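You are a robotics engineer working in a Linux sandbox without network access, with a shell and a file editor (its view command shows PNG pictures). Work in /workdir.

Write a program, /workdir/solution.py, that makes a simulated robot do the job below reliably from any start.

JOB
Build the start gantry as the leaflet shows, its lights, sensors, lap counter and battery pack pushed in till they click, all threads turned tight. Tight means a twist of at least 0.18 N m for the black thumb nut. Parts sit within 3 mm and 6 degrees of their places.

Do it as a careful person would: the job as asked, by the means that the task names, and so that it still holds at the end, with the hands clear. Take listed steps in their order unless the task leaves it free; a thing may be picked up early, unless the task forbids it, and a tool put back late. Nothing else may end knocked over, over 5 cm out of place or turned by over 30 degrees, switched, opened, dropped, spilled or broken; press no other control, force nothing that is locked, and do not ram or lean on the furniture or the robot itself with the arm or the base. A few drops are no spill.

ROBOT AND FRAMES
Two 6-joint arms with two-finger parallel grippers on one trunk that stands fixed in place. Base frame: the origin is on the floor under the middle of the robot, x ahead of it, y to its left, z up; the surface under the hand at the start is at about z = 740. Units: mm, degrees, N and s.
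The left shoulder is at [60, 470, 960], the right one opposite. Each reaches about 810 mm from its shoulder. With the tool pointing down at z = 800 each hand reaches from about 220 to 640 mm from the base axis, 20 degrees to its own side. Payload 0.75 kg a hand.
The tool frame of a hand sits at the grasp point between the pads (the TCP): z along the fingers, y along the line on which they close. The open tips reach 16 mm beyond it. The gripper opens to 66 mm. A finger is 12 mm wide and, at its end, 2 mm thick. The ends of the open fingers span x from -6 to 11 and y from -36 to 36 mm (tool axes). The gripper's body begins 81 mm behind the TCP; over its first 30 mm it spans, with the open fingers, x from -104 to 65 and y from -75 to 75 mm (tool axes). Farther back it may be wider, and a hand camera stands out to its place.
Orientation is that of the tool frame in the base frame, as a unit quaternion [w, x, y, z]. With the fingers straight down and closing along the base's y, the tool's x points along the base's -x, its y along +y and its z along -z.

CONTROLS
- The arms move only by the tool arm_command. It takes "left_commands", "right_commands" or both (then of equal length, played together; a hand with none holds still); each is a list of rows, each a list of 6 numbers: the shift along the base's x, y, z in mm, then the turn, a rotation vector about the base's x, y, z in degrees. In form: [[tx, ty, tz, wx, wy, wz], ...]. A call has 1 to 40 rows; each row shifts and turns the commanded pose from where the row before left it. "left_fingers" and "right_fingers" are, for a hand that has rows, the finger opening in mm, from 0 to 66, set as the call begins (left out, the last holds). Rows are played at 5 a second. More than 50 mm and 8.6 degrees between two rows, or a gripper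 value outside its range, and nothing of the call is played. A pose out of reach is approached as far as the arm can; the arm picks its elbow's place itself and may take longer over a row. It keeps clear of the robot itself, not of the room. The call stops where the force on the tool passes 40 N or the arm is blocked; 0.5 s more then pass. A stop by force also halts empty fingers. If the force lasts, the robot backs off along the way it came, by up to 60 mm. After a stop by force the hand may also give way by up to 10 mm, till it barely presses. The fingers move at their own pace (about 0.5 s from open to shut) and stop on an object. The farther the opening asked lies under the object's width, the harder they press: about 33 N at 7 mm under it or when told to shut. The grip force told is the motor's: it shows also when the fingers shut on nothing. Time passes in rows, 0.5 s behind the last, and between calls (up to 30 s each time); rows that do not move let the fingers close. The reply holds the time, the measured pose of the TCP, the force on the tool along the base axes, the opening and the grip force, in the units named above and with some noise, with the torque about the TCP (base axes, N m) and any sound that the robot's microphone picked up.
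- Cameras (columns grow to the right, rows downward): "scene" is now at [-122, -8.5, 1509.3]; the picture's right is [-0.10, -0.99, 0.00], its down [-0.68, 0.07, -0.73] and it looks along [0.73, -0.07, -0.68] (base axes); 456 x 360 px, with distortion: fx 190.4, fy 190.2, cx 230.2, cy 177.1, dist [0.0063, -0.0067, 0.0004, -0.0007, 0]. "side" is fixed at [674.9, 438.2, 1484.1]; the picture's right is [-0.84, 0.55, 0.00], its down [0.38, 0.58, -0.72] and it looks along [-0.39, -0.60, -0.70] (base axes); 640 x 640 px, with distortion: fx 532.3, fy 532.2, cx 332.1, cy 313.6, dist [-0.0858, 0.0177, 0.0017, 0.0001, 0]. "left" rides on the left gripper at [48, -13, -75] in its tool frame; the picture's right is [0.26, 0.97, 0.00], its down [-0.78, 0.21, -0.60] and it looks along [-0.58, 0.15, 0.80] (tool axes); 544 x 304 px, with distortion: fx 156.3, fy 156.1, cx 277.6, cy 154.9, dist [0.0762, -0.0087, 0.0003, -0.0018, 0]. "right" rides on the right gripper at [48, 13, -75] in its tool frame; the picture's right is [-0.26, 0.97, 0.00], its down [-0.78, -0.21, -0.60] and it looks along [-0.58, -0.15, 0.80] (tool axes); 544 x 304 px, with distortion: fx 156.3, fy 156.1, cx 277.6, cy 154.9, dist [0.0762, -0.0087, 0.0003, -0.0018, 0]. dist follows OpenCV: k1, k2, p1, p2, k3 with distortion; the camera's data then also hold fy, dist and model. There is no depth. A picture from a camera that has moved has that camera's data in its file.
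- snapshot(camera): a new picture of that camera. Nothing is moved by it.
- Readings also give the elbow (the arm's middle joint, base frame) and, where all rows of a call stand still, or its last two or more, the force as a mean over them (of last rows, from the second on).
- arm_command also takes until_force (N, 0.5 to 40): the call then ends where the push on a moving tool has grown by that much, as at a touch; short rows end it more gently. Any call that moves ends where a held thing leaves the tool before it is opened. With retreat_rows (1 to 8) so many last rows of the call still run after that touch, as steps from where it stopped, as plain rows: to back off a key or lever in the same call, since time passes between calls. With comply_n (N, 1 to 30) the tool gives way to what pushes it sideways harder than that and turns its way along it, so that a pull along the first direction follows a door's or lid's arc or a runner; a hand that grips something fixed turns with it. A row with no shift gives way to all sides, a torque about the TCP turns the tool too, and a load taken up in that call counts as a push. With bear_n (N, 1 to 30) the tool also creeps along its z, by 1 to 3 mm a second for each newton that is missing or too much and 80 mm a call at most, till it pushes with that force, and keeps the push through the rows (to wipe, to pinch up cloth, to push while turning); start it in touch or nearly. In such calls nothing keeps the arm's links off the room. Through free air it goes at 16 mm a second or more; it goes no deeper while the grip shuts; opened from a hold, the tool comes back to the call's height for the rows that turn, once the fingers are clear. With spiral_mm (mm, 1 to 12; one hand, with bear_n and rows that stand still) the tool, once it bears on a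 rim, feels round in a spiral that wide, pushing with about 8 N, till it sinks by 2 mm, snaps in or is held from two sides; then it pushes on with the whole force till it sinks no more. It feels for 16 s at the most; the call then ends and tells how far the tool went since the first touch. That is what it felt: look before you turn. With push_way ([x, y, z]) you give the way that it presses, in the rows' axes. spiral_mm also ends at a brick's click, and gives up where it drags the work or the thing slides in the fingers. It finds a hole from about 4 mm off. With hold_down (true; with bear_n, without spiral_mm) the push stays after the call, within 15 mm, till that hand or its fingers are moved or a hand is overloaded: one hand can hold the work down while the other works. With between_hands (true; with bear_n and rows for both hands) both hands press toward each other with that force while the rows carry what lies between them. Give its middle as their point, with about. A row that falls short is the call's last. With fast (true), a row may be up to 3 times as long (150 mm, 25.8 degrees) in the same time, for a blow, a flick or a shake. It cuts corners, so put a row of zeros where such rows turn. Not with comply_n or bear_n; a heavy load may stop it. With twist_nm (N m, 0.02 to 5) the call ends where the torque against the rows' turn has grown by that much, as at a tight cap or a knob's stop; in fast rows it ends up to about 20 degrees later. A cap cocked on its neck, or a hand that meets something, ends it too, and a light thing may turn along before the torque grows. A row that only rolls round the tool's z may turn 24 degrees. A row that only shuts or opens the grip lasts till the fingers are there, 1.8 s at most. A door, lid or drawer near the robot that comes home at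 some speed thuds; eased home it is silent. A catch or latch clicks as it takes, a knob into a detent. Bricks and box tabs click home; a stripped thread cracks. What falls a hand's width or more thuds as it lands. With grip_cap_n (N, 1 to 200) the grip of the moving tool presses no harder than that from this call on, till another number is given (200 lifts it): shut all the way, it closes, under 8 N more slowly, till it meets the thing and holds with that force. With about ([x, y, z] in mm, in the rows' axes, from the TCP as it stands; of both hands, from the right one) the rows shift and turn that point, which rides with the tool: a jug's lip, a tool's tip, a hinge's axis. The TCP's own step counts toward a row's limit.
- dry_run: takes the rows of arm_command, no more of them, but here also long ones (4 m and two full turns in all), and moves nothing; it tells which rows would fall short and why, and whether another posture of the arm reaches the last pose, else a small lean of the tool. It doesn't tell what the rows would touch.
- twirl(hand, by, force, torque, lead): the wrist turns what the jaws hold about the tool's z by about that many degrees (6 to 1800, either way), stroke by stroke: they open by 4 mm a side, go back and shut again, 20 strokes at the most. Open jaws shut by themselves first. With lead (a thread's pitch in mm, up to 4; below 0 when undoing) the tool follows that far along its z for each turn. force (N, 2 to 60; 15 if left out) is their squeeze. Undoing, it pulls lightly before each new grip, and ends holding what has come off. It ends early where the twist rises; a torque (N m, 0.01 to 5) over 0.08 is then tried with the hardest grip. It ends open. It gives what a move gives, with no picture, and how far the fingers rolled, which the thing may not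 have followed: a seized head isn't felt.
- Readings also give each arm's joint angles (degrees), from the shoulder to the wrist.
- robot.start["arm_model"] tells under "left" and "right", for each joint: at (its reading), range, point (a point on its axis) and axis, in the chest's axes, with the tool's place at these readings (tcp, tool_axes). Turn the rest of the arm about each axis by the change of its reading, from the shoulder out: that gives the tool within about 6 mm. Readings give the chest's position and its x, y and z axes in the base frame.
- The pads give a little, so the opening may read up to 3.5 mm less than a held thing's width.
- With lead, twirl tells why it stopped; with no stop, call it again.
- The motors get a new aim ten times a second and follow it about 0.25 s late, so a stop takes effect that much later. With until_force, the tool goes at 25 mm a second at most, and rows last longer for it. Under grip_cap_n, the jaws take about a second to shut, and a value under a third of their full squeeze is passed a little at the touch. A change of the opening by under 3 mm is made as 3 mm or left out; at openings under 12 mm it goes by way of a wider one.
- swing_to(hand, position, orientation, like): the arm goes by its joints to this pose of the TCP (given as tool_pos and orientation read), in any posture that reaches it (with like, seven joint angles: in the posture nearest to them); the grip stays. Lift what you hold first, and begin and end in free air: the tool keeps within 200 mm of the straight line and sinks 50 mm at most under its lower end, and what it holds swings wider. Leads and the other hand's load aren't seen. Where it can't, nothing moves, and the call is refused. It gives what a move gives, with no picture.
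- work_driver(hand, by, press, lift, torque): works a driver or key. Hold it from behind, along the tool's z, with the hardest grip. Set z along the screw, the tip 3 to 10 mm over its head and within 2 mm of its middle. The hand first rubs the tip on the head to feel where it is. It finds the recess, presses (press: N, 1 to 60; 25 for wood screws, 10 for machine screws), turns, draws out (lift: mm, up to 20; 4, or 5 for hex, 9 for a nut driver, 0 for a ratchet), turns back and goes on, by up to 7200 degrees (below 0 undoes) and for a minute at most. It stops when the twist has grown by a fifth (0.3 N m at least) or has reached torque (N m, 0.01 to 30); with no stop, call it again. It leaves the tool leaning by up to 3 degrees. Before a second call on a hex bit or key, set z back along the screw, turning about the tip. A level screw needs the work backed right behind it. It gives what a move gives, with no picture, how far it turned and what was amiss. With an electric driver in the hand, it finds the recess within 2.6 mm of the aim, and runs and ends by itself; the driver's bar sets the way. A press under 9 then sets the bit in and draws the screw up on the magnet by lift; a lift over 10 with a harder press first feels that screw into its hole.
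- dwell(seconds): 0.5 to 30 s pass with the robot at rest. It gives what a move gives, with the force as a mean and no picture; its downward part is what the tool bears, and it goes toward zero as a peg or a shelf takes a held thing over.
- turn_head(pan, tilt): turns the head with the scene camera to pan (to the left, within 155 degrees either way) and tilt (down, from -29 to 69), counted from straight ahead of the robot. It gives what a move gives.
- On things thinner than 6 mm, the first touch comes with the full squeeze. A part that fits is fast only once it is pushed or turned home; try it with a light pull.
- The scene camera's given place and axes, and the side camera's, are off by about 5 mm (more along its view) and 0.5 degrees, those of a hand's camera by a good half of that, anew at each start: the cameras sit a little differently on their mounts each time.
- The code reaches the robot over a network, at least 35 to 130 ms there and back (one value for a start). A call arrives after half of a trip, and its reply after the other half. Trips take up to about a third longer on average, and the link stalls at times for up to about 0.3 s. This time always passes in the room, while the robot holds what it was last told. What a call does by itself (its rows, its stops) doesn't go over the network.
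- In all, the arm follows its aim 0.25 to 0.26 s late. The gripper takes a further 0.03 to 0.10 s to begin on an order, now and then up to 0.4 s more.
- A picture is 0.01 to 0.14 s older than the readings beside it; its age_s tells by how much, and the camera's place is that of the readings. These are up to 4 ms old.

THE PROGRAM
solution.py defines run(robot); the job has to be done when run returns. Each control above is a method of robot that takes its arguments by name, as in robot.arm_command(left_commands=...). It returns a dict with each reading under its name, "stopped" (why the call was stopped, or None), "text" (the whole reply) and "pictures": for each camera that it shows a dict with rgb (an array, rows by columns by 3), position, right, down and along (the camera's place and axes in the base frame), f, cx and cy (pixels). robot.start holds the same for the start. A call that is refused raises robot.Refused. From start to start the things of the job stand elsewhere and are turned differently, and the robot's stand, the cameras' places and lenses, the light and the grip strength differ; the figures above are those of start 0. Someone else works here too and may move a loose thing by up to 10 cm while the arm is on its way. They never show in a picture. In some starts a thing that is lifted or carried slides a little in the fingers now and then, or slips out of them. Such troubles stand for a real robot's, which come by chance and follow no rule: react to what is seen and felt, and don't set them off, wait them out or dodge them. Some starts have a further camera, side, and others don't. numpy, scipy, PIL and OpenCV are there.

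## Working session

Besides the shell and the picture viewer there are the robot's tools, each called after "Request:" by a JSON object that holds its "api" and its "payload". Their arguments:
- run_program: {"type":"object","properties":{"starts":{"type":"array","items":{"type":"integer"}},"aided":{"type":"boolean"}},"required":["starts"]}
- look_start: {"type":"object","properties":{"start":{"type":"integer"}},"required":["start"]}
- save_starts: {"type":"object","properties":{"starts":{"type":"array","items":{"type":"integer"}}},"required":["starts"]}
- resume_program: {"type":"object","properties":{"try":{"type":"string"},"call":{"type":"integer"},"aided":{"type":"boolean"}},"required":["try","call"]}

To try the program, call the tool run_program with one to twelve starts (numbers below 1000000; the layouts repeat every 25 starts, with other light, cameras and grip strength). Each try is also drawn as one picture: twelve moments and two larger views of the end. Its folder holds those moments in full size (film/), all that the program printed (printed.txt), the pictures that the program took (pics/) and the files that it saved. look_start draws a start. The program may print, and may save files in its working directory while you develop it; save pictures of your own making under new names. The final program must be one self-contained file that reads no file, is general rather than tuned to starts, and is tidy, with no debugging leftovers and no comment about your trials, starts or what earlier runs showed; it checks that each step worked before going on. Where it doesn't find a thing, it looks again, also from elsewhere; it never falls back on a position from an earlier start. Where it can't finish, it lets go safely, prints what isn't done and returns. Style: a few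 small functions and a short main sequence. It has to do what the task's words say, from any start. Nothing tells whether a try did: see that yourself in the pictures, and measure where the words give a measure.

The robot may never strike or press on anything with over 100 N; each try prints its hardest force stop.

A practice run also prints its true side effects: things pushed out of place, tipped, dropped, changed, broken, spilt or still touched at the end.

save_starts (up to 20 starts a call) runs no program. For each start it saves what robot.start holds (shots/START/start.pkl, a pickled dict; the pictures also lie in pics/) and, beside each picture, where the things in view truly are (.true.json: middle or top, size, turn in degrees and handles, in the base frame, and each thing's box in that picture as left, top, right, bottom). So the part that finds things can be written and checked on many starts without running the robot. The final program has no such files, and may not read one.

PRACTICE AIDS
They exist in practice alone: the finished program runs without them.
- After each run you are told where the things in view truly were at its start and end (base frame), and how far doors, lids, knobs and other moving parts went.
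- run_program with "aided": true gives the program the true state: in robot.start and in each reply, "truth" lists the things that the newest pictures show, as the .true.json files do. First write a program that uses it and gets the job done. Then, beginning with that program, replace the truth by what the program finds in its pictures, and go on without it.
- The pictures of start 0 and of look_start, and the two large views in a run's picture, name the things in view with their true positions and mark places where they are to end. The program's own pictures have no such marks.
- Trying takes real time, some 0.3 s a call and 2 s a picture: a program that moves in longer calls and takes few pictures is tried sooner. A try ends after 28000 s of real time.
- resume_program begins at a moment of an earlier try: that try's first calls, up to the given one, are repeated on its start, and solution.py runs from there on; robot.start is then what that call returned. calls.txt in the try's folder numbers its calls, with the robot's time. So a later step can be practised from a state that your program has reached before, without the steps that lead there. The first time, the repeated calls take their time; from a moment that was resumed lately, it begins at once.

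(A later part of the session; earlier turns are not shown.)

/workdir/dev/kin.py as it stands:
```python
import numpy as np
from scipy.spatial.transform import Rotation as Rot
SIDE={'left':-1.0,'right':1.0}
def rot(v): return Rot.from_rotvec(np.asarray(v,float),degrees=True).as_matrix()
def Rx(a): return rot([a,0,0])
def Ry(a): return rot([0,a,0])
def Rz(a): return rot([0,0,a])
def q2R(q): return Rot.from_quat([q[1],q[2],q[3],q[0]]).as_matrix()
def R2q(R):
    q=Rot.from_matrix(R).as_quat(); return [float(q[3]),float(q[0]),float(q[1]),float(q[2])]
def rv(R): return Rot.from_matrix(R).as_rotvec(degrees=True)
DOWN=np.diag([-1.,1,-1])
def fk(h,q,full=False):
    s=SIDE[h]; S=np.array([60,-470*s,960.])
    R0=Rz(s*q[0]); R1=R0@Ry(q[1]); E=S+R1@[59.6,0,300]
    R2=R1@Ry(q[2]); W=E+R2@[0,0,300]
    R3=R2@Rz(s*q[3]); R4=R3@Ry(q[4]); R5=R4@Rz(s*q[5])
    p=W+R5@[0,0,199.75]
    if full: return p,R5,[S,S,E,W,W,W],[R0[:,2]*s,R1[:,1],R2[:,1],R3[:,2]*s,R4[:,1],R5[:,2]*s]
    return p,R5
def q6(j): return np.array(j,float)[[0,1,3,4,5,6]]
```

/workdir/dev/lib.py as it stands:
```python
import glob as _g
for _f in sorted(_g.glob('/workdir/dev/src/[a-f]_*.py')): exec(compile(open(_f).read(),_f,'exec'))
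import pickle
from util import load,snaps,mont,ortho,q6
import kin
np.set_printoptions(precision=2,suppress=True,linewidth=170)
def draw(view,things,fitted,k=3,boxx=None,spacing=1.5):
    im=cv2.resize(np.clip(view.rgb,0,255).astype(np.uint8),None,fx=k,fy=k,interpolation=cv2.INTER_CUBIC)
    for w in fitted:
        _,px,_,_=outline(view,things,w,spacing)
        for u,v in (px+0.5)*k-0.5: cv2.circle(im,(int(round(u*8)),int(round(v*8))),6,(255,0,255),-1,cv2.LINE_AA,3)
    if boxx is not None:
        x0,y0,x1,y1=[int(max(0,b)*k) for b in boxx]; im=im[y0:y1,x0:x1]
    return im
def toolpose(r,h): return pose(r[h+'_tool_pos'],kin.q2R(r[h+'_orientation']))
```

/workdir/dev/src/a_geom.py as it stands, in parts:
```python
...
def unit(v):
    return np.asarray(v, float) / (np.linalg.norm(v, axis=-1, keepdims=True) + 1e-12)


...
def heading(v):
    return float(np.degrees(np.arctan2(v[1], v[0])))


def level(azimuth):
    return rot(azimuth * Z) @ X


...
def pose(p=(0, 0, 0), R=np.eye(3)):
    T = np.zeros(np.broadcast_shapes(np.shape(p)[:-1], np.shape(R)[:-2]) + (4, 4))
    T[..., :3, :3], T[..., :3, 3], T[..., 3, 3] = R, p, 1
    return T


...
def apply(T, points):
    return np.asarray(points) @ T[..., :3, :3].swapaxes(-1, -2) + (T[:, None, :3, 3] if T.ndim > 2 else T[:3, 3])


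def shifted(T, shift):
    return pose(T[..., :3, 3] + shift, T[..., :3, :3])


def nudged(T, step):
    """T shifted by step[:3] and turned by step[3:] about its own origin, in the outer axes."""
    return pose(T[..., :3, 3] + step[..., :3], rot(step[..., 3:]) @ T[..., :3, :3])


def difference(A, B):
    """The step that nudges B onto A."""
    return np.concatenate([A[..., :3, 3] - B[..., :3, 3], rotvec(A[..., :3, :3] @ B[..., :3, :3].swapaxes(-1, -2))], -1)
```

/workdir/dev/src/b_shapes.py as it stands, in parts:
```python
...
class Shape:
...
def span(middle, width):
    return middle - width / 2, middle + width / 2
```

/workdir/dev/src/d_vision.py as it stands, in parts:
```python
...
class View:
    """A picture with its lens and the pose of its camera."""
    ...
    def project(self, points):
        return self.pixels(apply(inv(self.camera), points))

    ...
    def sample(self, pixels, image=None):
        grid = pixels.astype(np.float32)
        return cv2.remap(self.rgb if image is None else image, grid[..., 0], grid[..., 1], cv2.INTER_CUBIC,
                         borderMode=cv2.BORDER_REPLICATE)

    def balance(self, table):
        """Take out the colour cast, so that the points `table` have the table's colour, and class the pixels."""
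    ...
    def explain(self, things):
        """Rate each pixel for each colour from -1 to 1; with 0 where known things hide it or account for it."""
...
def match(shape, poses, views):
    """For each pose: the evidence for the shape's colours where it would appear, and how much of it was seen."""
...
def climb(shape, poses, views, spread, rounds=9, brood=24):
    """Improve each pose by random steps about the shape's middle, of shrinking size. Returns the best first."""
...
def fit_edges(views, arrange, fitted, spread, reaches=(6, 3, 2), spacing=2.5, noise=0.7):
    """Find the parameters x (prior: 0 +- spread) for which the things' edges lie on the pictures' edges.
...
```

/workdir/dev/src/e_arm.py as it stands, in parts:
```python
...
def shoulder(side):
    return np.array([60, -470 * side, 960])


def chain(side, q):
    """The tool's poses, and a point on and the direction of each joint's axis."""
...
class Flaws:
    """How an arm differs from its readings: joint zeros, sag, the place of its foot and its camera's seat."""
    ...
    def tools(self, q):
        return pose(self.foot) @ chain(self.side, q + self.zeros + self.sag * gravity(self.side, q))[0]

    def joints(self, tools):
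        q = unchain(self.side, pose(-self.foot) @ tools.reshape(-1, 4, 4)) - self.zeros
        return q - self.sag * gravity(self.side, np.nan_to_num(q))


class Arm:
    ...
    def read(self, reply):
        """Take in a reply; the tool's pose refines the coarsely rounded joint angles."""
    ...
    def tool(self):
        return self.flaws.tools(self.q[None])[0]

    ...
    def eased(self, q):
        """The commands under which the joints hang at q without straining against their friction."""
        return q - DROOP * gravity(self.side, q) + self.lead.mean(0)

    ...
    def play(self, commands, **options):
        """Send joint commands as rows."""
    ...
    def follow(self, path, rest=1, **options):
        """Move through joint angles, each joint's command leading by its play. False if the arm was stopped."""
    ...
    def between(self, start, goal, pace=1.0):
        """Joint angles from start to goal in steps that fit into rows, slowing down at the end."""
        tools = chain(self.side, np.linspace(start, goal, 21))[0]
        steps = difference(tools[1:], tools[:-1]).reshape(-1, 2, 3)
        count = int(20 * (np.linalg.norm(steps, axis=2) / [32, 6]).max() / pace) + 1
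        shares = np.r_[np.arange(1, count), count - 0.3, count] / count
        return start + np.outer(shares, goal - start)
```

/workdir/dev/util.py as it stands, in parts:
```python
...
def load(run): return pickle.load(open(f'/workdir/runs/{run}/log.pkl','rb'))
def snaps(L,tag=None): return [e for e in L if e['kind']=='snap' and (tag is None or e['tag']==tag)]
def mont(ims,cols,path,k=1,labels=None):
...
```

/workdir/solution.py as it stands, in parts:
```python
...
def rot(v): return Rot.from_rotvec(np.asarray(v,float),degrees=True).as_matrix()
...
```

```bash
cd /workdir/dev; cat > build.sh <<'E'
#!/bin/bash
# build.sh [experiment files...]
cd /workdir/dev; cat src/[a-h]_*.py "$@" > ../solution.py; python -m py_compile ../solution.py
E
chmod +x build.sh; cat > x0.py <<'E'

import pickle,time
np.set_printoptions(precision=2,suppress=True,linewidth=170)
GRID=np.array([(x,y,0) for x in np.arange(-230,80,12) for y in np.arange(-550,420,12)],float)
ROUGH=Shape(*[s for s in BASE.solids if not(s.flat and s.middle[0]>5 and abs(s.middle[1])<125)],box((9.8,39.8),span(0,240),PLATE+0.05,'mirror',face=Z),dots=1500)
DOWN=np.diag([-1.,1,-1])
LOG=[]
def fit_flaws(name,S):
    q=np.array([s[0] for s in S]);C=np.array([s[1] for s in S]);W=np.array([s[2] for s in S])
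    def f(x):
        F=Flaws(name,x*Flaws.SPREAD)
        return np.r_[(W@difference(F.tools(q)@F.mount,C)[...,None]).ravel(),x]
    r=least_squares(f,np.zeros(21),loss='soft_l1',f_scale=2);return Flaws(name,r.x*Flaws.SPREAD),np.sqrt(np.mean(r.fun**2))
def fingers(M,w): return [(FINGERS[s],inv(M)@pose([0,s*(w+1)/2,0])) for s in(-1,1)]
def snap(a,B,tag=''):
    a.read(a.robot.dwell(seconds=0.5))
    pic=a.robot.snapshot(camera=a.name)['pictures'][a.name]
    LOG.append(dict(kind='snap',cam=a.name,tag=tag,pic=pic,q=a.q,width=a.width,flaws=a.flaws.values))
    v=View(pic,a.tool@a.flaws.mount);v.balance(apply(B,GRID));v.occ=fingers(a.flaws.mount,a.width);v.explain(v.occ)
    return v
def sight(a,v,B):
    rng=np.random.default_rng(0)
    if len(a.sightings)<3:
        cams=np.array([F.tools(a.q[None])[0]@F.mount for F in [Flaws(a.name,a.flaws.values+rng.normal(size=21)*Flaws.SPREAD*(0.5 if a.sightings else 1)) for _ in range(150)]])
        P=v.camera@inv(cams)@B
        P=P[np.argsort(-match(ROUGH,P,[v])[0])[:5]]
        C=B@inv(climb(ROUGH,P,[v],[8,8,8,2,2,3],rounds=12,brood=20)[0])@v.camera
    else: C=v.camera
    x,cov,n=fit_edges([v],lambda x:[[(BASE,inv(nudged(C,x))@B)]+v.occ],[0],[8,8,8,4,4,4],reaches=(6,4,2,2),spacing=3)
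    C=nudged(C,x);d=difference(inv(C)@B,inv(v.camera)@B)
    if n[0,0]>120 and n[0,1]>0.65:
        a.sightings.append((a.q,C,np.linalg.cholesky(np.linalg.inv(cov+np.diag([.15,.15,.15,.04,.04,.04])**2)).T))
        a.flaws,chi=fit_flaws(a.name,a.sightings);LOG[-1]['sight']=(C,cov)
        print(a.name,'sight',n[0],difference(C@inv(a.flaws.mount),v.camera@inv(a.flaws.mount)),'chi %.2f'%chi,a.q.round())
    else: print(a.name,'bad sight',n[0])
def go(a,T,pace=1.0,**k):
    q=a.flaws.joints(T)[0]
    if not((q>LOWEST)&(q<HIGHEST)).all(): print('unreachable',T[:3,3],q);return False
    ok=a.follow(a.between(a.q,q,pace),**k)
    if not ok: print('stopped',a.stopped)
    return ok
def line(a,T,step=15,**k):
    T0=a.tool;d=difference(T,T0);n=int(max(np.linalg.norm(d[:3])/step,np.linalg.norm(d[3:])/4))+1
    q=a.flaws.joints(nudged(T0,np.outer(np.arange(1,n+1)/n,d)))
    if not((q>LOWEST-3)&(q<HIGHEST+3)).all(): print('unreachable line',T[:3,3],q[-1]);return False
    ok=a.follow(q,**k)
    if not ok: print('stopped',a.stopped)
    return ok
def aimed(p,az,lean,roll=0):
    return pose(p,rot(az*Z)@rot(-lean*Y)@DOWN@rot(roll*Z))
def park(a): go(a,aimed([300,-330*a.side,980],0,0))
def calibrate(a,B):
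    s=a.side;b=B[:3,3]
    for off,az,lean,roll in [((-60,60,150),30,15,0),((-40,110,140),-10,25,-35),((-70,20,130),75,20,50),((-90,40,150),0,55,0),((-20,90,135),40,5,-60),((-50,70,135),60,30,170)]:
        p=b+np.multiply(off,[1,-s,1])
        for k in range(8):
            T=aimed(p,s*az,lean,s*roll);q=a.flaws.joints(T)[0]
            if ((q>LOWEST)&(q<HIGHEST)).all() and q[2]>30: break
            p=p+15*unit((shoulder(s)-p)*[1,1,0])
        if go(a,T): sight(a,snap(a,B,'cal'),B)
def begin(robot):
    T=robot.start['truth'];get=lambda n:[np.array(t['centre']) for t in T if t['name']==n]
    B=pose([*get('start line base')[0][:2],740]);A={h:Arm(robot,h) for h in SIDES}
    for a in A.values(): park(a)
    for a in A.values(): calibrate(a,B);go(a,shifted(aimed(a.tool[:3,3],a.side*40,20),30*Z));park(a)
    return A,B,get
def save(): pickle.dump(LOG,open('log.pkl','wb'))
E
cat > x1.py <<'E'
def run(robot):
    A,B,get=begin(robot);l,r=A['left'],A['right'];rng=np.random.default_rng(1)
    # look at the other hand
    for yaw in(0,90):
        go(l,aimed([330,90,900],-yaw,0))
        go(r,aimed([330,-130,960],90,70));l.read(robot.dwell(seconds=0.5));snap(r,B,'hand');LOG[-1]['other']=l.tool
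    park(r);park(l)
    # low views of parts
    for n in('black thumb nut','gantry post'):
        c=sorted(get(n),key=lambda c:-c[0])[0];az=heading(c-shoulder(-1))
        for daz,lean in((-35,40),(35,40),(0,0)):
            p=np.r_[c[:2],c[2]+(45 if n[0]=='b' else 60)]-level(az+daz)*(30 if lean else 0)
            T=aimed(p,az+daz,lean)
            if go(l,shifted(T,(930-p[2])*Z)): line(l,T);snap(l,B,n);line(l,shifted(T,(930-p[2])*Z))
    park(l)
    # fine positioning
    for T0 in(aimed(B[:3,3]+[0,-120,150],30,0),aimed(B[:3,3]+[-30,0,190],0,75)):
      go(r,T0)
      for i in range(12):
        goal=r.flaws.joints(nudged(T0,rng.normal(size=6)*[3,3,3,.5,.5,.5]))[0]
        for it in range(3):
            q0=r.q;miss=goal-q0;way=np.where(np.abs(miss)>0.06,np.sign(miss),0);rest=2+i%3
            tgt=np.where(way!=0,goal,q0);e=r.eased(tgt[None])[0]
            r.play(np.array([e+way*PLAY]*rest+[e]))
            LOG.append(dict(kind='fine',q0=q0,goal=goal,way=way,rest=rest,q=r.q,it=it,e=e))
    save()
E
./build.sh x0.py x1.py
```

```text
(no output)
```

Request:
{"api": "run_program", "payload": {"starts": [1,3,6], "aided": true}}

```text
start 1: the program ran to its end; ended at 302 s after 161 calls; force stops 0; side effects: none; picture: runs/007_start1/film.png
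truly, at the start (base frame, mm): gantry beam middle [262.0, -22.0, 748.0], turned -85.0 degrees; gantry post middle [401.0, 189.0, 793.0], turned -120.0 degrees; gantry post middle [451.0, 248.0, 793.0], turned -108.0 degrees; black thumb nut middle [395.0, 322.0, 747.0], turned 41.0 degrees; black thumb nut middle [268.0, 300.0, 747.0], turned 126.0 degrees; lane sensor middle [378.0, -431.0, 750.0], turned -69.0 degrees; lane sensor middle [254.0, -434.0, 750.0], turned 68.0 degrees; red start light middle [429.0, -453.0, 752.0], turned 144.0 degrees; yellow start light middle [487.0, -337.0, 752.0], turned 139.0 degrees; green start light middle [267.0, -325.0, 752.0], turned 122.0 degrees; lap counter middle [428.0, -314.0, 769.0], turned -90.0 degrees; battery pack middle [269.0, -246.0, 749.0], turned -24.0 degrees; start line base middle [435.0, -65.0, 753.0], turned -90.0 degrees; leaflet middle [626.0, -285.0, 873.0], turned -90.0 degrees
truly, at the end (base frame, mm): gantry beam middle [262.0, -22.0, 748.0], turned -85.0 degrees; gantry post middle [401.0, 189.0, 793.0], turned -120.0 degrees; gantry post middle [451.0, 248.0, 793.0], turned -108.0 degrees; black thumb nut middle [395.0, 322.0, 747.0], turned 41.0 degrees; black thumb nut middle [268.0, 300.0, 747.0], turned 126.0 degrees; lane sensor middle [378.0, -431.0, 750.0], turned -69.0 degrees; lane sensor middle [254.0, -434.0, 750.0], turned 68.0 degrees; red start light middle [429.0, -453.0, 752.0], turned 144.0 degrees; yellow start light middle [487.0, -337.0, 752.0], turned 139.0 degrees; green start light middle [267.0, -325.0, 752.0], turned 122.0 degrees; lap counter middle [428.0, -314.0, 769.0], turned -90.0 degrees; battery pack middle [269.0, -246.0, 749.0], turned -24.0 degrees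; start line base middle [435.0, -65.0, 753.0], turned -90.0 degrees; leaflet middle [626.0, -285.0, 873.0], turned -90.0 degrees
truly, parts that move: pedal bin lid turns from 0 (shut) to 94 (open) degrees: -0 at the start, -0 to -0 on the way, -0 at the end
left sight [499.     0.94] [ 1.03 -4.57 -1.4   0.13 -1.8   0.59] chi 0.24 [59. 39. 65. -8. 63. 32.]
left sight [395.     0.95] [1.13 0.98 0.04 0.07 0.02 0.09] chi 0.32 [ 59.  36.  75. -24.  64.  44.]
left sight [549.     0.91] [ 0.3   0.08 -0.04  0.15 -0.04 -0.02] chi 0.38 [57. 42. 64.  9. 55. 27.]
left sight [353.     0.92] [-0.45  0.09 -0.44 -0.07  0.3  -0.12] chi 0.39 [ 75.  42.  77. -60.  64. 105.]
left sight [589.     0.89] [ 0.46  0.42 -0.11 -0.1   0.14  0.01] chi 0.40 [ 51.  46.  53.   1.  76. -50.]
left sight [431.     0.94] [ 0.67  0.7  -0.36 -0.13  0.25 -0.06] chi 0.45 [ 53.  31.  88.   8.  33. 158.]
right sight [484.     0.92] [ 2.33  5.76  1.44 -2.37 -2.41  1.86] chi 0.38 [50. 19. 99. -7. 48. 24.]
right sight [413.     0.85] [ 0.49 -0.53 -0.49  0.13 -0.39 -0.01] chi 0.44 [ 49.  17. 107. -26.  47.  43.]
right sight [552.     0.86] [ 1.66 -1.07  0.66 -0.08  0.1  -0.26] chi 0.61 [47. 23. 99. 17. 41. 13.]
right sight [309.     0.92] [-1.3  -1.59 -0.33 -0.15 -0.35  0.11] chi 0.69 [ 71.  22. 113. -70.  53. 123.]
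right sight [585.     0.92] [ 0.31  0.62  0.33 -0.33 -0.12 -0.04] chi 0.70 [ 40.  26.  90.   3.  59. -59.]
right sight [417.     0.96] [ 1.09 -1.6  -0.02  0.25 -0.06 -0.11] chi 0.83 [ 41.  14. 114.  26.  24. 133.]

start 3: the program ran to its end; ended at 291 s after 156 calls; force stops 0; side effects: none; picture: runs/007_start3/film.png
truly, at the start (base frame, mm): gantry beam middle [422.0, 3.0, 748.0], turned -84.0 degrees; gantry post middle [576.0, 206.0, 793.0], turned -109.0 degrees; gantry post middle [486.0, 279.0, 793.0], turned -79.0 degrees; black thumb nut middle [373.0, 210.0, 747.0], turned 112.0 degrees; black thumb nut middle [375.0, 317.0, 747.0], turned 83.0 degrees; lane sensor middle [333.0, -360.0, 750.0], turned 103.0 degrees; lane sensor middle [504.0, -330.0, 763.0], turned -113.0 degrees; red start light middle [439.0, -452.0, 752.0], turned -20.0 degrees; yellow start light middle [361.0, -453.0, 752.0], turned -31.0 degrees; green start light middle [338.0, -228.0, 752.0], turned -155.0 degrees; lap counter middle [596.0, -309.0, 749.0], turned 98.0 degrees; battery pack middle [360.0, -100.0, 749.0], turned -80.0 degrees; start line base middle [535.0, -65.0, 753.0], turned -90.0 degrees; leaflet middle [734.0, -277.0, 873.0], turned -88.0 degrees
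truly, at the end (base frame, mm): gantry beam middle [422.0, 3.0, 748.0], turned -84.0 degrees; gantry post middle [576.0, 206.0, 793.0], turned -109.0 degrees; gantry post middle [486.0, 279.0, 793.0], turned -79.0 degrees; black thumb nut middle [373.0, 210.0, 747.0], turned 112.0 degrees; black thumb nut middle [375.0, 317.0, 747.0], turned 83.0 degrees; lane sensor middle [333.0, -360.0, 750.0], turned 103.0 degrees; lane sensor middle [504.0, -330.0, 763.0], turned -113.0 degrees; red start light middle [439.0, -452.0, 752.0], turned -20.0 degrees; yellow start light middle [361.0, -453.0, 752.0], turned -31.0 degrees; green start light middle [338.0, -228.0, 752.0], turned -155.0 degrees; lap counter middle [596.0, -309.0, 749.0], turned 98.0 degrees; battery pack middle [360.0, -100.0, 749.0], turned -80.0 degrees; start line base middle [535.0, -65.0, 753.0], turned -90.0 degrees; leaflet middle [734.0, -277.0, 873.0], turned -88.0 degrees
truly, parts that move: pedal bin lid turns from 0 (shut) to 94 (open) degrees: -0 at the start, -0 to -0 on the way, -0 at the end
left sight [481.     0.93] [ 1.88 -4.44 -0.03  1.64 -4.72 -0.76] chi 0.45 [51. 55. 34. -5. 76. 21.]
left sight [418.     0.89] [-0.17  0.5   0.74  0.05 -0.1  -0.08] chi 0.48 [ 50.  50.  49. -18.  72.  31.]
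left sight [502.     0.86] [ 0.79  0.55 -0.18 -0.02  0.26 -0.01] chi 0.51 [47. 56. 38. 14. 70. 21.]
left sight [333.     0.89] [ 0.03  0.83 -1.73  0.    0.09 -0.05] chi 0.56 [ 64.  48.  63. -56.  60.  95.]
left sight [634.     0.85] [-0.19 -0.57 -1.63  0.11 -0.5   0.01] chi 0.78 [ 43.  53.  40.   4.  84. -56.]
left sight [463.    0.9] [ 1.15  1.68  0.49 -0.01  0.02  0.18] chi 0.93 [ 43.  43.  64.  16.  46. 148.]
right sight [485.    0.9] [-3.98 -4.34 -1.86  0.49  1.83 -3.  ] chi 0.20 [41. 31. 79. -4. 55. 12.]
right sight [411.     0.91] [ 0.88 -0.92 -1.46  0.04 -0.1  -0.04] chi 0.43 [ 42.  30.  86. -26.  50.  28.]
right sight [534.     0.91] [ 0.    0.24 -0.04 -0.06  0.2   0.09] chi 0.47 [40. 36. 76. 13. 52.  6.]
right sight [352.     0.91] [-0.37  1.96 -0.42  0.13 -0.27  0.09] chi 0.52 [ 59.  29. 101. -76.  45. 111.]
right sight [591.     0.88] [ 2.69  0.16 -0.22  0.11  0.32  0.07] chi 0.65 [ 35.  42.  62.  -1.  71. -68.]
right sight [433.     0.97] [-0.03 -0.91 -1.33  0.21  0.52  0.07] chi 0.84 [ 34.  27.  94.  22.  33. 126.]
unreachable [576. 206. 930.] [nan nan nan nan nan nan]

start 6: the program ran to its end; ended at 288 s after 156 calls; force stops 0; side effects: none; picture: runs/007_start6/film.png
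truly, at the start (base frame, mm): gantry beam middle [321.0, -87.0, 748.0], turned -98.0 degrees; gantry post middle [540.0, 123.0, 793.0], turned -57.0 degrees; gantry post middle [421.0, 258.0, 793.0], turned -80.0 degrees; black thumb nut middle [373.0, 190.0, 747.0], turned -92.0 degrees; black thumb nut middle [335.0, 281.0, 747.0], turned 11.0 degrees; lane sensor middle [269.0, -317.0, 750.0], turned -46.0 degrees; lane sensor middle [237.0, -120.0, 750.0], turned 61.0 degrees; red start light middle [276.0, -470.0, 752.0], turned 44.0 degrees; yellow start light middle [252.0, -230.0, 752.0], turned 162.0 degrees; green start light middle [470.0, -274.0, 752.0], turned 60.0 degrees; lap counter middle [489.0, -375.0, 749.0], turned -119.0 degrees; battery pack middle [241.0, -435.0, 749.0], turned 117.0 degrees; leaflet middle [634.0, -246.0, 873.0], turned -91.0 degrees; start line base middle [435.0, -65.0, 753.0], turned -90.0 degrees
truly, at the end (base frame, mm): gantry beam middle [321.0, -87.0, 748.0], turned -98.0 degrees; gantry post middle [540.0, 123.0, 793.0], turned -57.0 degrees; gantry post middle [421.0, 258.0, 793.0], turned -81.0 degrees; black thumb nut middle [373.0, 190.0, 747.0], turned -92.0 degrees; black thumb nut middle [335.0, 281.0, 747.0], turned 11.0 degrees; lane sensor middle [269.0, -317.0, 750.0], turned -46.0 degrees; lane sensor middle [237.0, -120.0, 750.0], turned 61.0 degrees; red start light middle [276.0, -470.0, 752.0], turned 44.0 degrees; yellow start light middle [252.0, -230.0, 752.0], turned 162.0 degrees; green start light middle [470.0, -274.0, 752.0], turned 60.0 degrees; lap counter middle [489.0, -375.0, 749.0], turned -119.0 degrees; battery pack middle [241.0, -435.0, 749.0], turned 117.0 degrees; start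 line base middle [435.0, -65.0, 753.0], turned -90.0 degrees; leaflet middle [634.0, -246.0, 873.0], turned -91.0 degrees
left sight [497.     0.92] [-2.74  6.    7.98 -2.34  1.25  2.47] chi 0.33 [59. 38. 66. -8. 62. 32.]
left sight [406.    0.9] [-1.89 -1.4   0.81  0.05 -0.03 -0.07] chi 0.52 [ 61.  39.  71. -28.  65.  44.]
left sight [538.    0.9] [ 0.21 -0.22 -0.49 -0.1   0.08 -0.18] chi 0.61 [58. 44. 62.  5. 56. 28.]
left sight [334.     0.94] [-0.34  0.77  1.33  0.13 -0.15  0.21] chi 0.59 [ 77.  42.  75. -64.  65. 104.]
left sight [588.    0.9] [ 1.89 -0.53  0.16 -0.24  0.58  0.06] chi 0.73 [ 52.  48.  50.  -3.  78. -49.]
left sight [448.     0.95] [ 1.35  0.15  0.41 -0.19  0.63 -0.16] chi 0.82 [ 54.  31.  87.   4.  33. 159.]
right sight [502.     0.91] [ 0.14  0.16 -1.94  0.72  0.16 -2.24] chi 0.16 [50. 19. 99. -6. 48. 23.]
right sight [404.     0.92] [ 0.5  -1.21 -0.27 -0.08 -0.18 -0.02] chi 0.29 [ 51.  18. 106. -30.  48.  42.]
right sight [556.     0.89] [ 0.47  0.06 -0.26 -0.02  0.1  -0.01] chi 0.32 [48. 24. 97. 13. 42. 12.]
right sight [317.    0.9] [-0.88  0.64 -0.94 -0.23 -0.36  0.08] chi 0.44 [ 71.  22. 112. -74.  54. 121.]
right sight [594.     0.87] [ 0.18 -0.54 -0.21 -0.22 -0.08  0.07] chi 0.49 [ 42.  26.  89.  -1.  60. -60.]
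right sight [441.     0.94] [ 0.27 -1.42 -0.72  0.31 -0.14 -0.08] chi 0.60 [ 42.  15. 113.  22.  25. 132.]
unreachable [540. 123. 930.] [nan nan nan nan nan nan]
```

```bash
cd /workdir/dev; cat > t11.py <<'E'
from lib import *
D=[e for r in('007_start1','007_start3','007_start6') for e in load(r) if e['kind']=='fine']
for rest in(2,3,4):
  for it in range(3):
    E=[e for e in D if e['rest']==rest and e['it']==it]
    d=np.array([difference(chain(1,e['q'])[0][0],chain(1,e['goal'])[0][0]) for e in E])
    print('rest',rest,'it',it,'rms',np.sqrt((d**2).mean(0)),'q',np.sqrt(np.mean([(e['q']-e['goal'])**2 for e in E],0)))
for j in range(6):
    print('joint',j)
    for k,run in enumerate(('007_start1','007_start3','007_start6')):
      F=[e for e in load(run) if e['kind']=='fine']
      for half in(F[:36],F[36:]):
        s=''
        for w in(-1,1):
            a=np.array([(e['goal'][j]-e['q0'][j],e['q'][j]-e['goal'][j]) for e in half if e['way'][j]==w and e['it']==0]).reshape(-1,2)
            s+=' way %d n %d miss %.2f sd %.2f |'%(w,len(a),a[:,1].mean(),a[:,1].std()) if len(a) else ''
        z=np.array([e['q'][j]-e['q0'][j] for e in half if e['way'][j]==0])
        print('   ',s,'still',z.mean().round(2) if len(z) else '',z.std().round(2) if len(z) else '')
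L=load('007_start1')
mont([e['pic']['rgb'] for e in snaps(L,'hand')],2,'../v/a.png',1.8)
ims=[]
for r in('007_start1','007_start6'):
  ims+=[e['pic']['rgb'][20:220,190:390] for e in snaps(load(r)) if e['tag'] in('black thumb nut','gantry post')]
mont(ims,4,'../v/b.png',2.5)
E
python t11.py 2>&1 | grep -v Warn
```

```text
rest 2 it 0 rms [1.01 1.14 1.61 0.12 0.16 0.17] q [0.12 0.21 0.35 0.22 0.24 0.19]
rest 2 it 1 rms [0.71 0.82 1.47 0.12 0.2  0.15] q [0.08 0.17 0.24 0.25 0.14 0.24]
rest 2 it 2 rms [0.89 0.63 1.09 0.19 0.16 0.13] q [0.08 0.1  0.22 0.2  0.16 0.22]
rest 3 it 0 rms [0.89 1.06 1.65 0.13 0.2  0.15] q [0.13 0.15 0.27 0.23 0.22 0.22]
rest 3 it 1 rms [0.88 0.97 1.2  0.17 0.15 0.17] q [0.12 0.12 0.25 0.2  0.18 0.21]
rest 3 it 2 rms [0.68 1.14 1.2  0.19 0.19 0.15] q [0.1  0.11 0.23 0.21 0.16 0.21]
rest 4 it 0 rms [0.93 1.   1.48 0.2  0.17 0.13] q [0.12 0.15 0.3  0.23 0.24 0.24]
rest 4 it 1 rms [0.82 0.81 1.   0.13 0.16 0.16] q [0.09 0.11 0.21 0.16 0.16 0.15]
rest 4 it 2 rms [0.79 0.65 0.82 0.13 0.16 0.16] q [0.09 0.09 0.19 0.2  0.17 0.18]
joint 0
     way -1 n 4 miss -0.18 sd 0.10 | way 1 n 8 miss -0.11 sd 0.07 | still -0.03 0.04
     way -1 n 6 miss -0.06 sd 0.07 | way 1 n 6 miss -0.06 sd 0.07 | still -0.0 0.01
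     way -1 n 4 miss 0.03 sd 0.04 | way 1 n 4 miss 0.05 sd 0.07 | still -0.0 0.02
     way -1 n 6 miss -0.02 sd 0.06 | way 1 n 5 miss -0.01 sd 0.06 | still -0.0 0.01
     way -1 n 4 miss -0.10 sd 0.09 | way 1 n 5 miss -0.06 sd 0.08 | still -0.0 0.02
     way -1 n 6 miss -0.11 sd 0.11 | way 1 n 6 miss -0.12 sd 0.19 | still -0.0 0.03
joint 1
     way -1 n 5 miss 0.11 sd 0.12 | way 1 n 7 miss 0.05 sd 0.08 | still -0.0 0.02
     way -1 n 3 miss -0.18 sd 0.20 | way 1 n 5 miss -0.01 sd 0.10 | still -0.01 0.02
     way -1 n 5 miss 0.35 sd 0.24 | way 1 n 7 miss 0.05 sd 0.14 | still -0.0 0.02
     way -1 n 7 miss 0.18 sd 0.07 | way 1 n 4 miss -0.04 sd 0.03 | still -0.0 0.02
     way -1 n 5 miss -0.05 sd 0.08 | way 1 n 7 miss -0.01 sd 0.05 | still -0.01 0.02
     way -1 n 3 miss -0.15 sd 0.08 | way 1 n 6 miss -0.15 sd 0.10 | still -0.02 0.03
joint 2
     way -1 n 7 miss -0.22 sd 0.14 | way 1 n 5 miss -0.06 sd 0.17 | still -0.06 0.13
     way -1 n 7 miss 0.09 sd 0.11 | way 1 n 5 miss 0.24 sd 0.23 | still 0.02 0.03
     way -1 n 6 miss -0.51 sd 0.17 | way 1 n 5 miss -0.38 sd 0.40 | still -0.29 0.16
     way -1 n 6 miss -0.25 sd 0.16 | way 1 n 6 miss -0.28 sd 0.04 | still -0.02 0.05
     way -1 n 7 miss -0.30 sd 0.11 | way 1 n 5 miss -0.05 sd 0.14 | still -0.03 0.05
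     way -1 n 7 miss -0.08 sd 0.13 | way 1 n 5 miss 0.16 sd 0.15 | still 0.0 0.03
joint 3
     way -1 n 5 miss -0.04 sd 0.09 | way 1 n 5 miss -0.09 sd 0.10 | still -0.0 0.03
     way -1 n 6 miss 0.25 sd 0.12 | way 1 n 6 miss 0.10 sd 0.24 | still 0.07 0.1
     way -1 n 6 miss 0.01 sd 0.09 | way 1 n 5 miss -0.04 sd 0.07 | still -0.0 0.03
     way -1 n 6 miss 0.35 sd 0.08 | way 1 n 6 miss 0.32 sd 0.17 | still 0.14 0.13
     way -1 n 5 miss -0.07 sd 0.11 | way 1 n 5 miss -0.05 sd 0.06 | still -0.03 0.06
     way -1 n 7 miss 0.27 sd 0.12 | way 1 n 5 miss 0.14 sd 0.16 | still 0.16 0.19
joint 4
     way -1 n 6 miss -0.09 sd 0.11 | way 1 n 6 miss 0.24 sd 0.09 | still -0.01 0.15
     way -1 n 5 miss -0.11 sd 0.18 | way 1 n 7 miss -0.03 sd 0.08 | still -0.01 0.05
     way -1 n 6 miss 0.05 sd 0.27 | way 1 n 6 miss 0.37 sd 0.13 | still -0.15 0.0
     way -1 n 6 miss -0.19 sd 0.08 | way 1 n 6 miss -0.02 sd 0.11 | still 0.03 0.09
     way -1 n 6 miss 0.04 sd 0.18 | way 1 n 6 miss 0.36 sd 0.13 | still 0.03 0.03
     way -1 n 5 miss -0.17 sd 0.13 | way 1 n 7 miss -0.01 sd 0.12 | still -0.08 0.09
joint 5
     way -1 n 6 miss -0.15 sd 0.12 | way 1 n 5 miss -0.18 sd 0.15 | still -0.01 0.09
     way -1 n 6 miss -0.02 sd 0.26 | way 1 n 6 miss 0.02 sd 0.11 | still -0.05 0.15
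     way -1 n 6 miss 0.04 sd 0.14 | way 1 n 6 miss 0.06 sd 0.09 | still -0.02 0.04
     way -1 n 5 miss -0.29 sd 0.25 | way 1 n 7 miss -0.19 sd 0.12 | still -0.2 0.0
     way -1 n 6 miss 0.04 sd 0.07 | way 1 n 4 miss -0.16 sd 0.21 | still -0.02 0.04
     way -1 n 6 miss -0.20 sd 0.20 | way 1 n 6 miss -0.12 sd 0.18 | still -0.26 0.18
```

View /workdir/v/a.png

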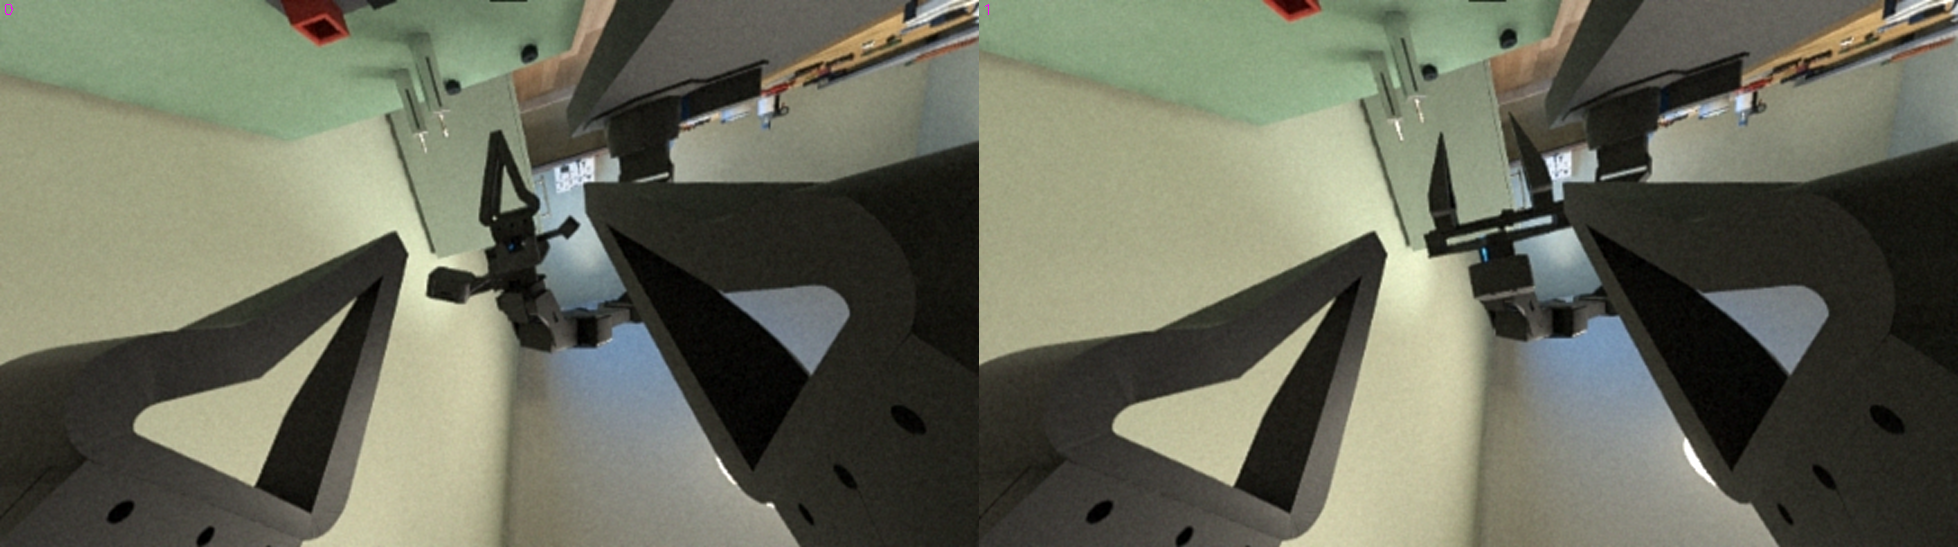

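View /workdir/v/b.png

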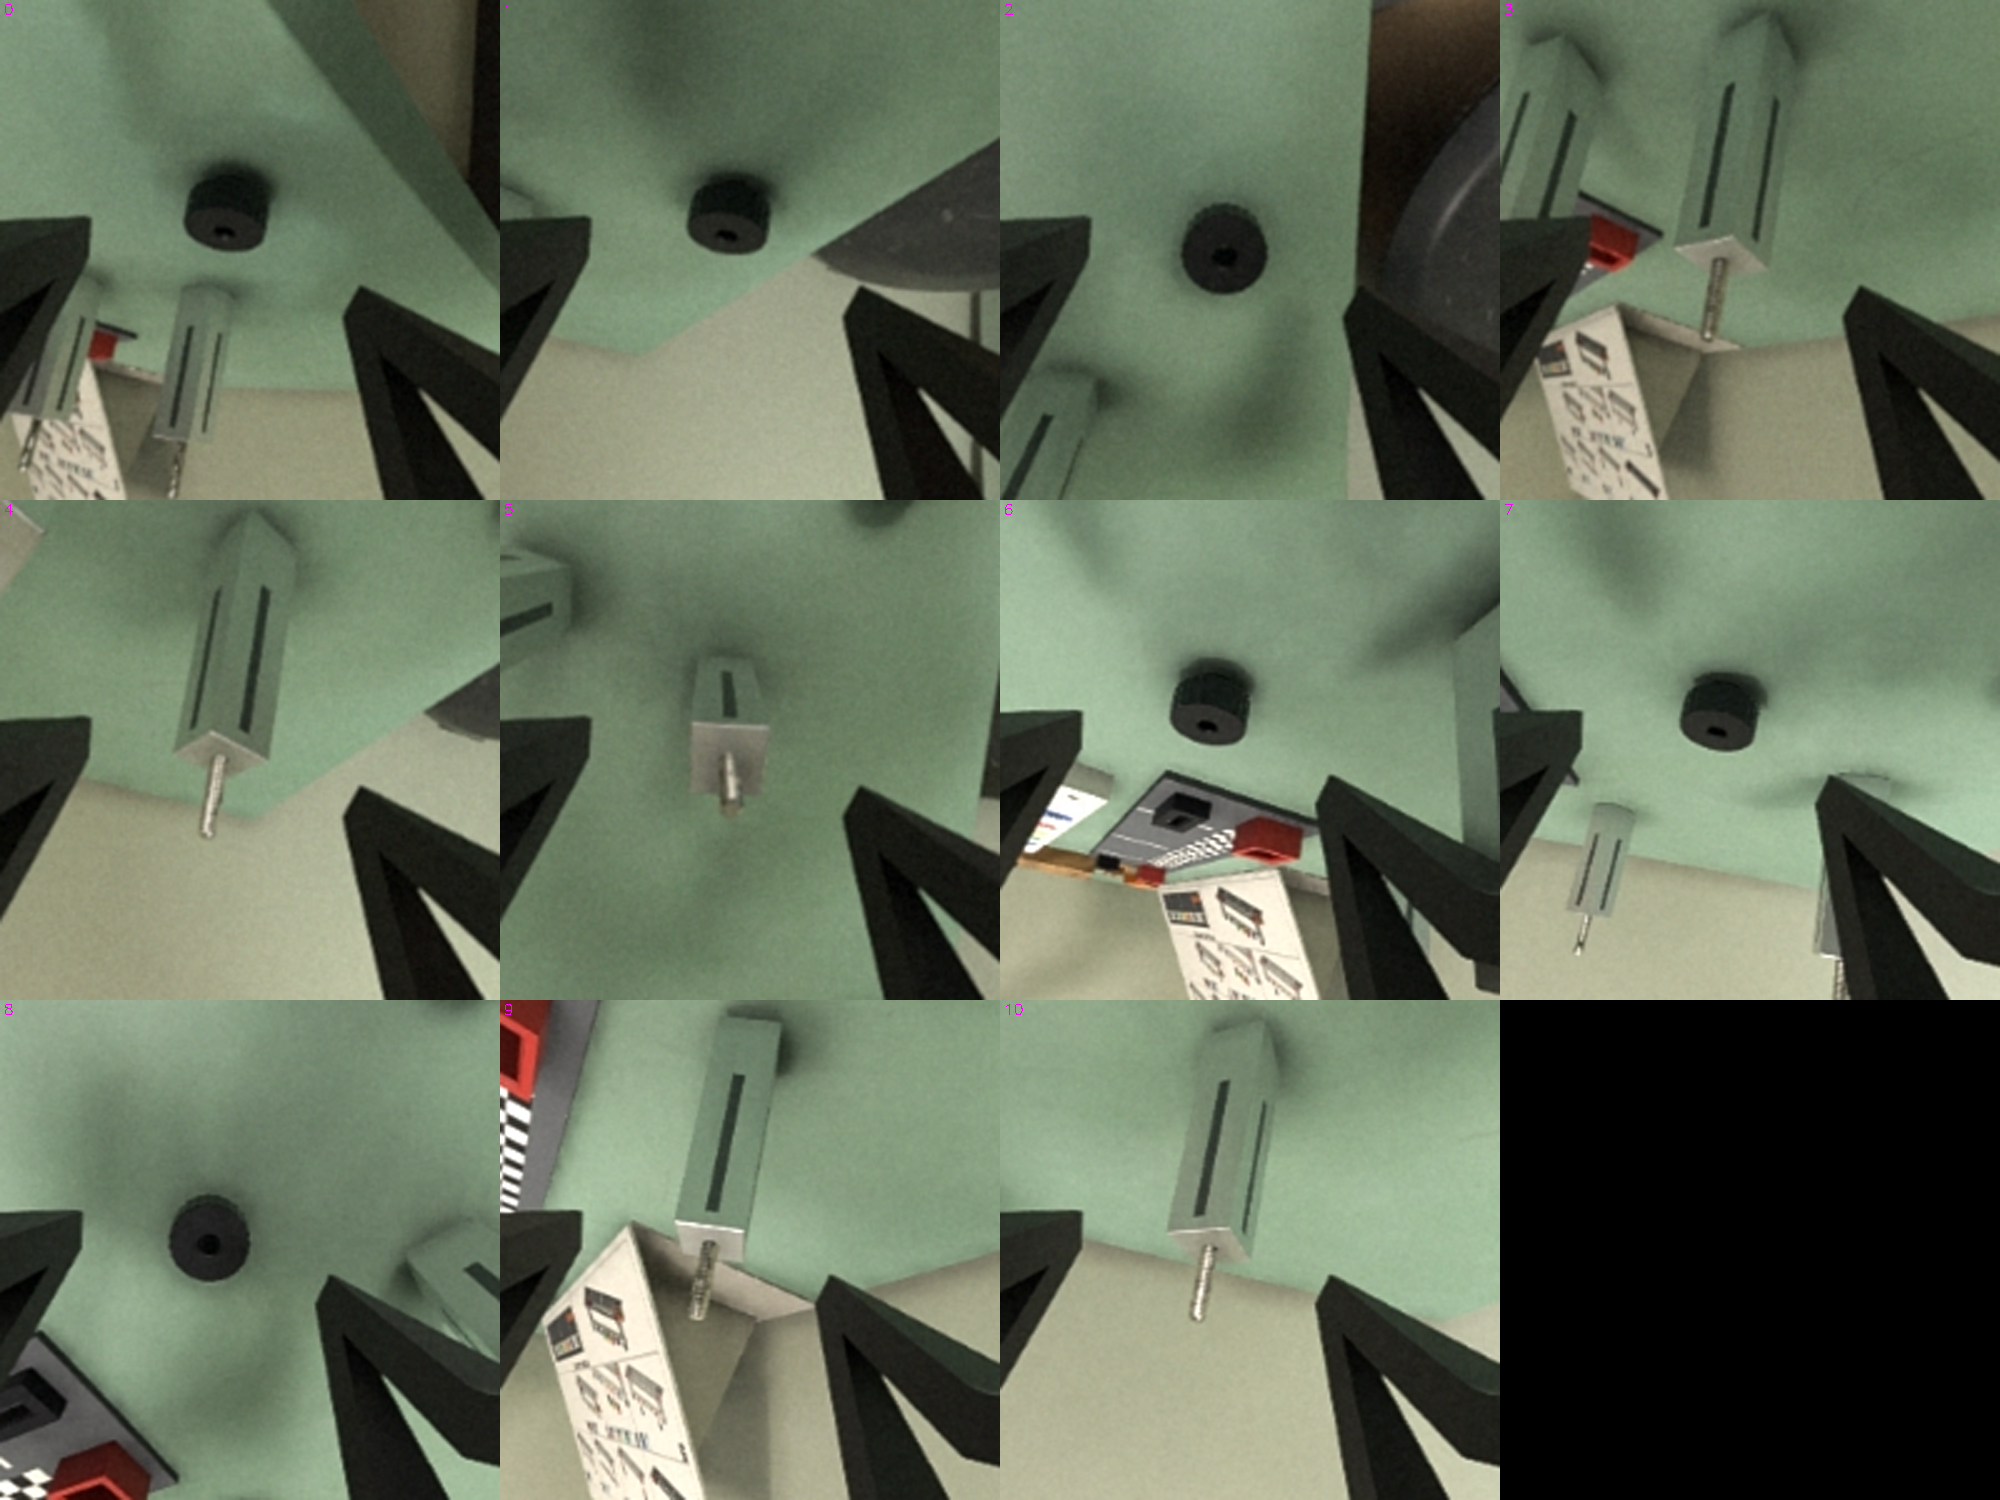

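```bash
cd /workdir/dev; cat > t12.py <<'E'
from lib import *
ims=[]
for run in('007_start1','007_start6'):
  for k,e in enumerate(snaps(load(run),'hand')):
    F=Flaws('right',e['flaws']);v=View(e['pic'],F.tools(e['q'][None])[0]@F.mount)
    a=np.arange(-130,130,0.5);z=np.arange(-260,40,0.5)
    A,Zz=np.meshgrid(a,z);P=np.stack([A*(k==0),A*(k==1),Zz],-1)
    im=np.clip(v.sample(v.project(apply(e['other'],P.reshape(-1,3))).reshape(len(z),len(a),2))*1.6,0,255).astype(np.uint8).copy()
    for t in range(-120,121,20): cv2.line(im,((t+130)*2,0),((t+130)*2,600),(255,0,255) if t==0 else (90,140,255),1);cv2.putText(im,str(t),((t+130)*2-10,595),0,0.35,(0,0,0))
    for t in range(-240,21,20): cv2.line(im,(0,(t+260)*2),(520,(t+260)*2),(255,0,255) if t==0 else (90,140,255),1);cv2.putText(im,str(t),(0,(t+260)*2),0,0.35,(0,0,0))
    print(apply(inv(e['other']),v.camera[:3,3]))
    ims.append(im)
mont(ims,4,'../v/a.png')
E
python t12.py
```

```text
[  16.21 -307.39  -39.59]
[-306.9   -14.41  -50.01]
[  14.98 -306.08  -32.19]
[-305.55  -14.58  -39.12]
```

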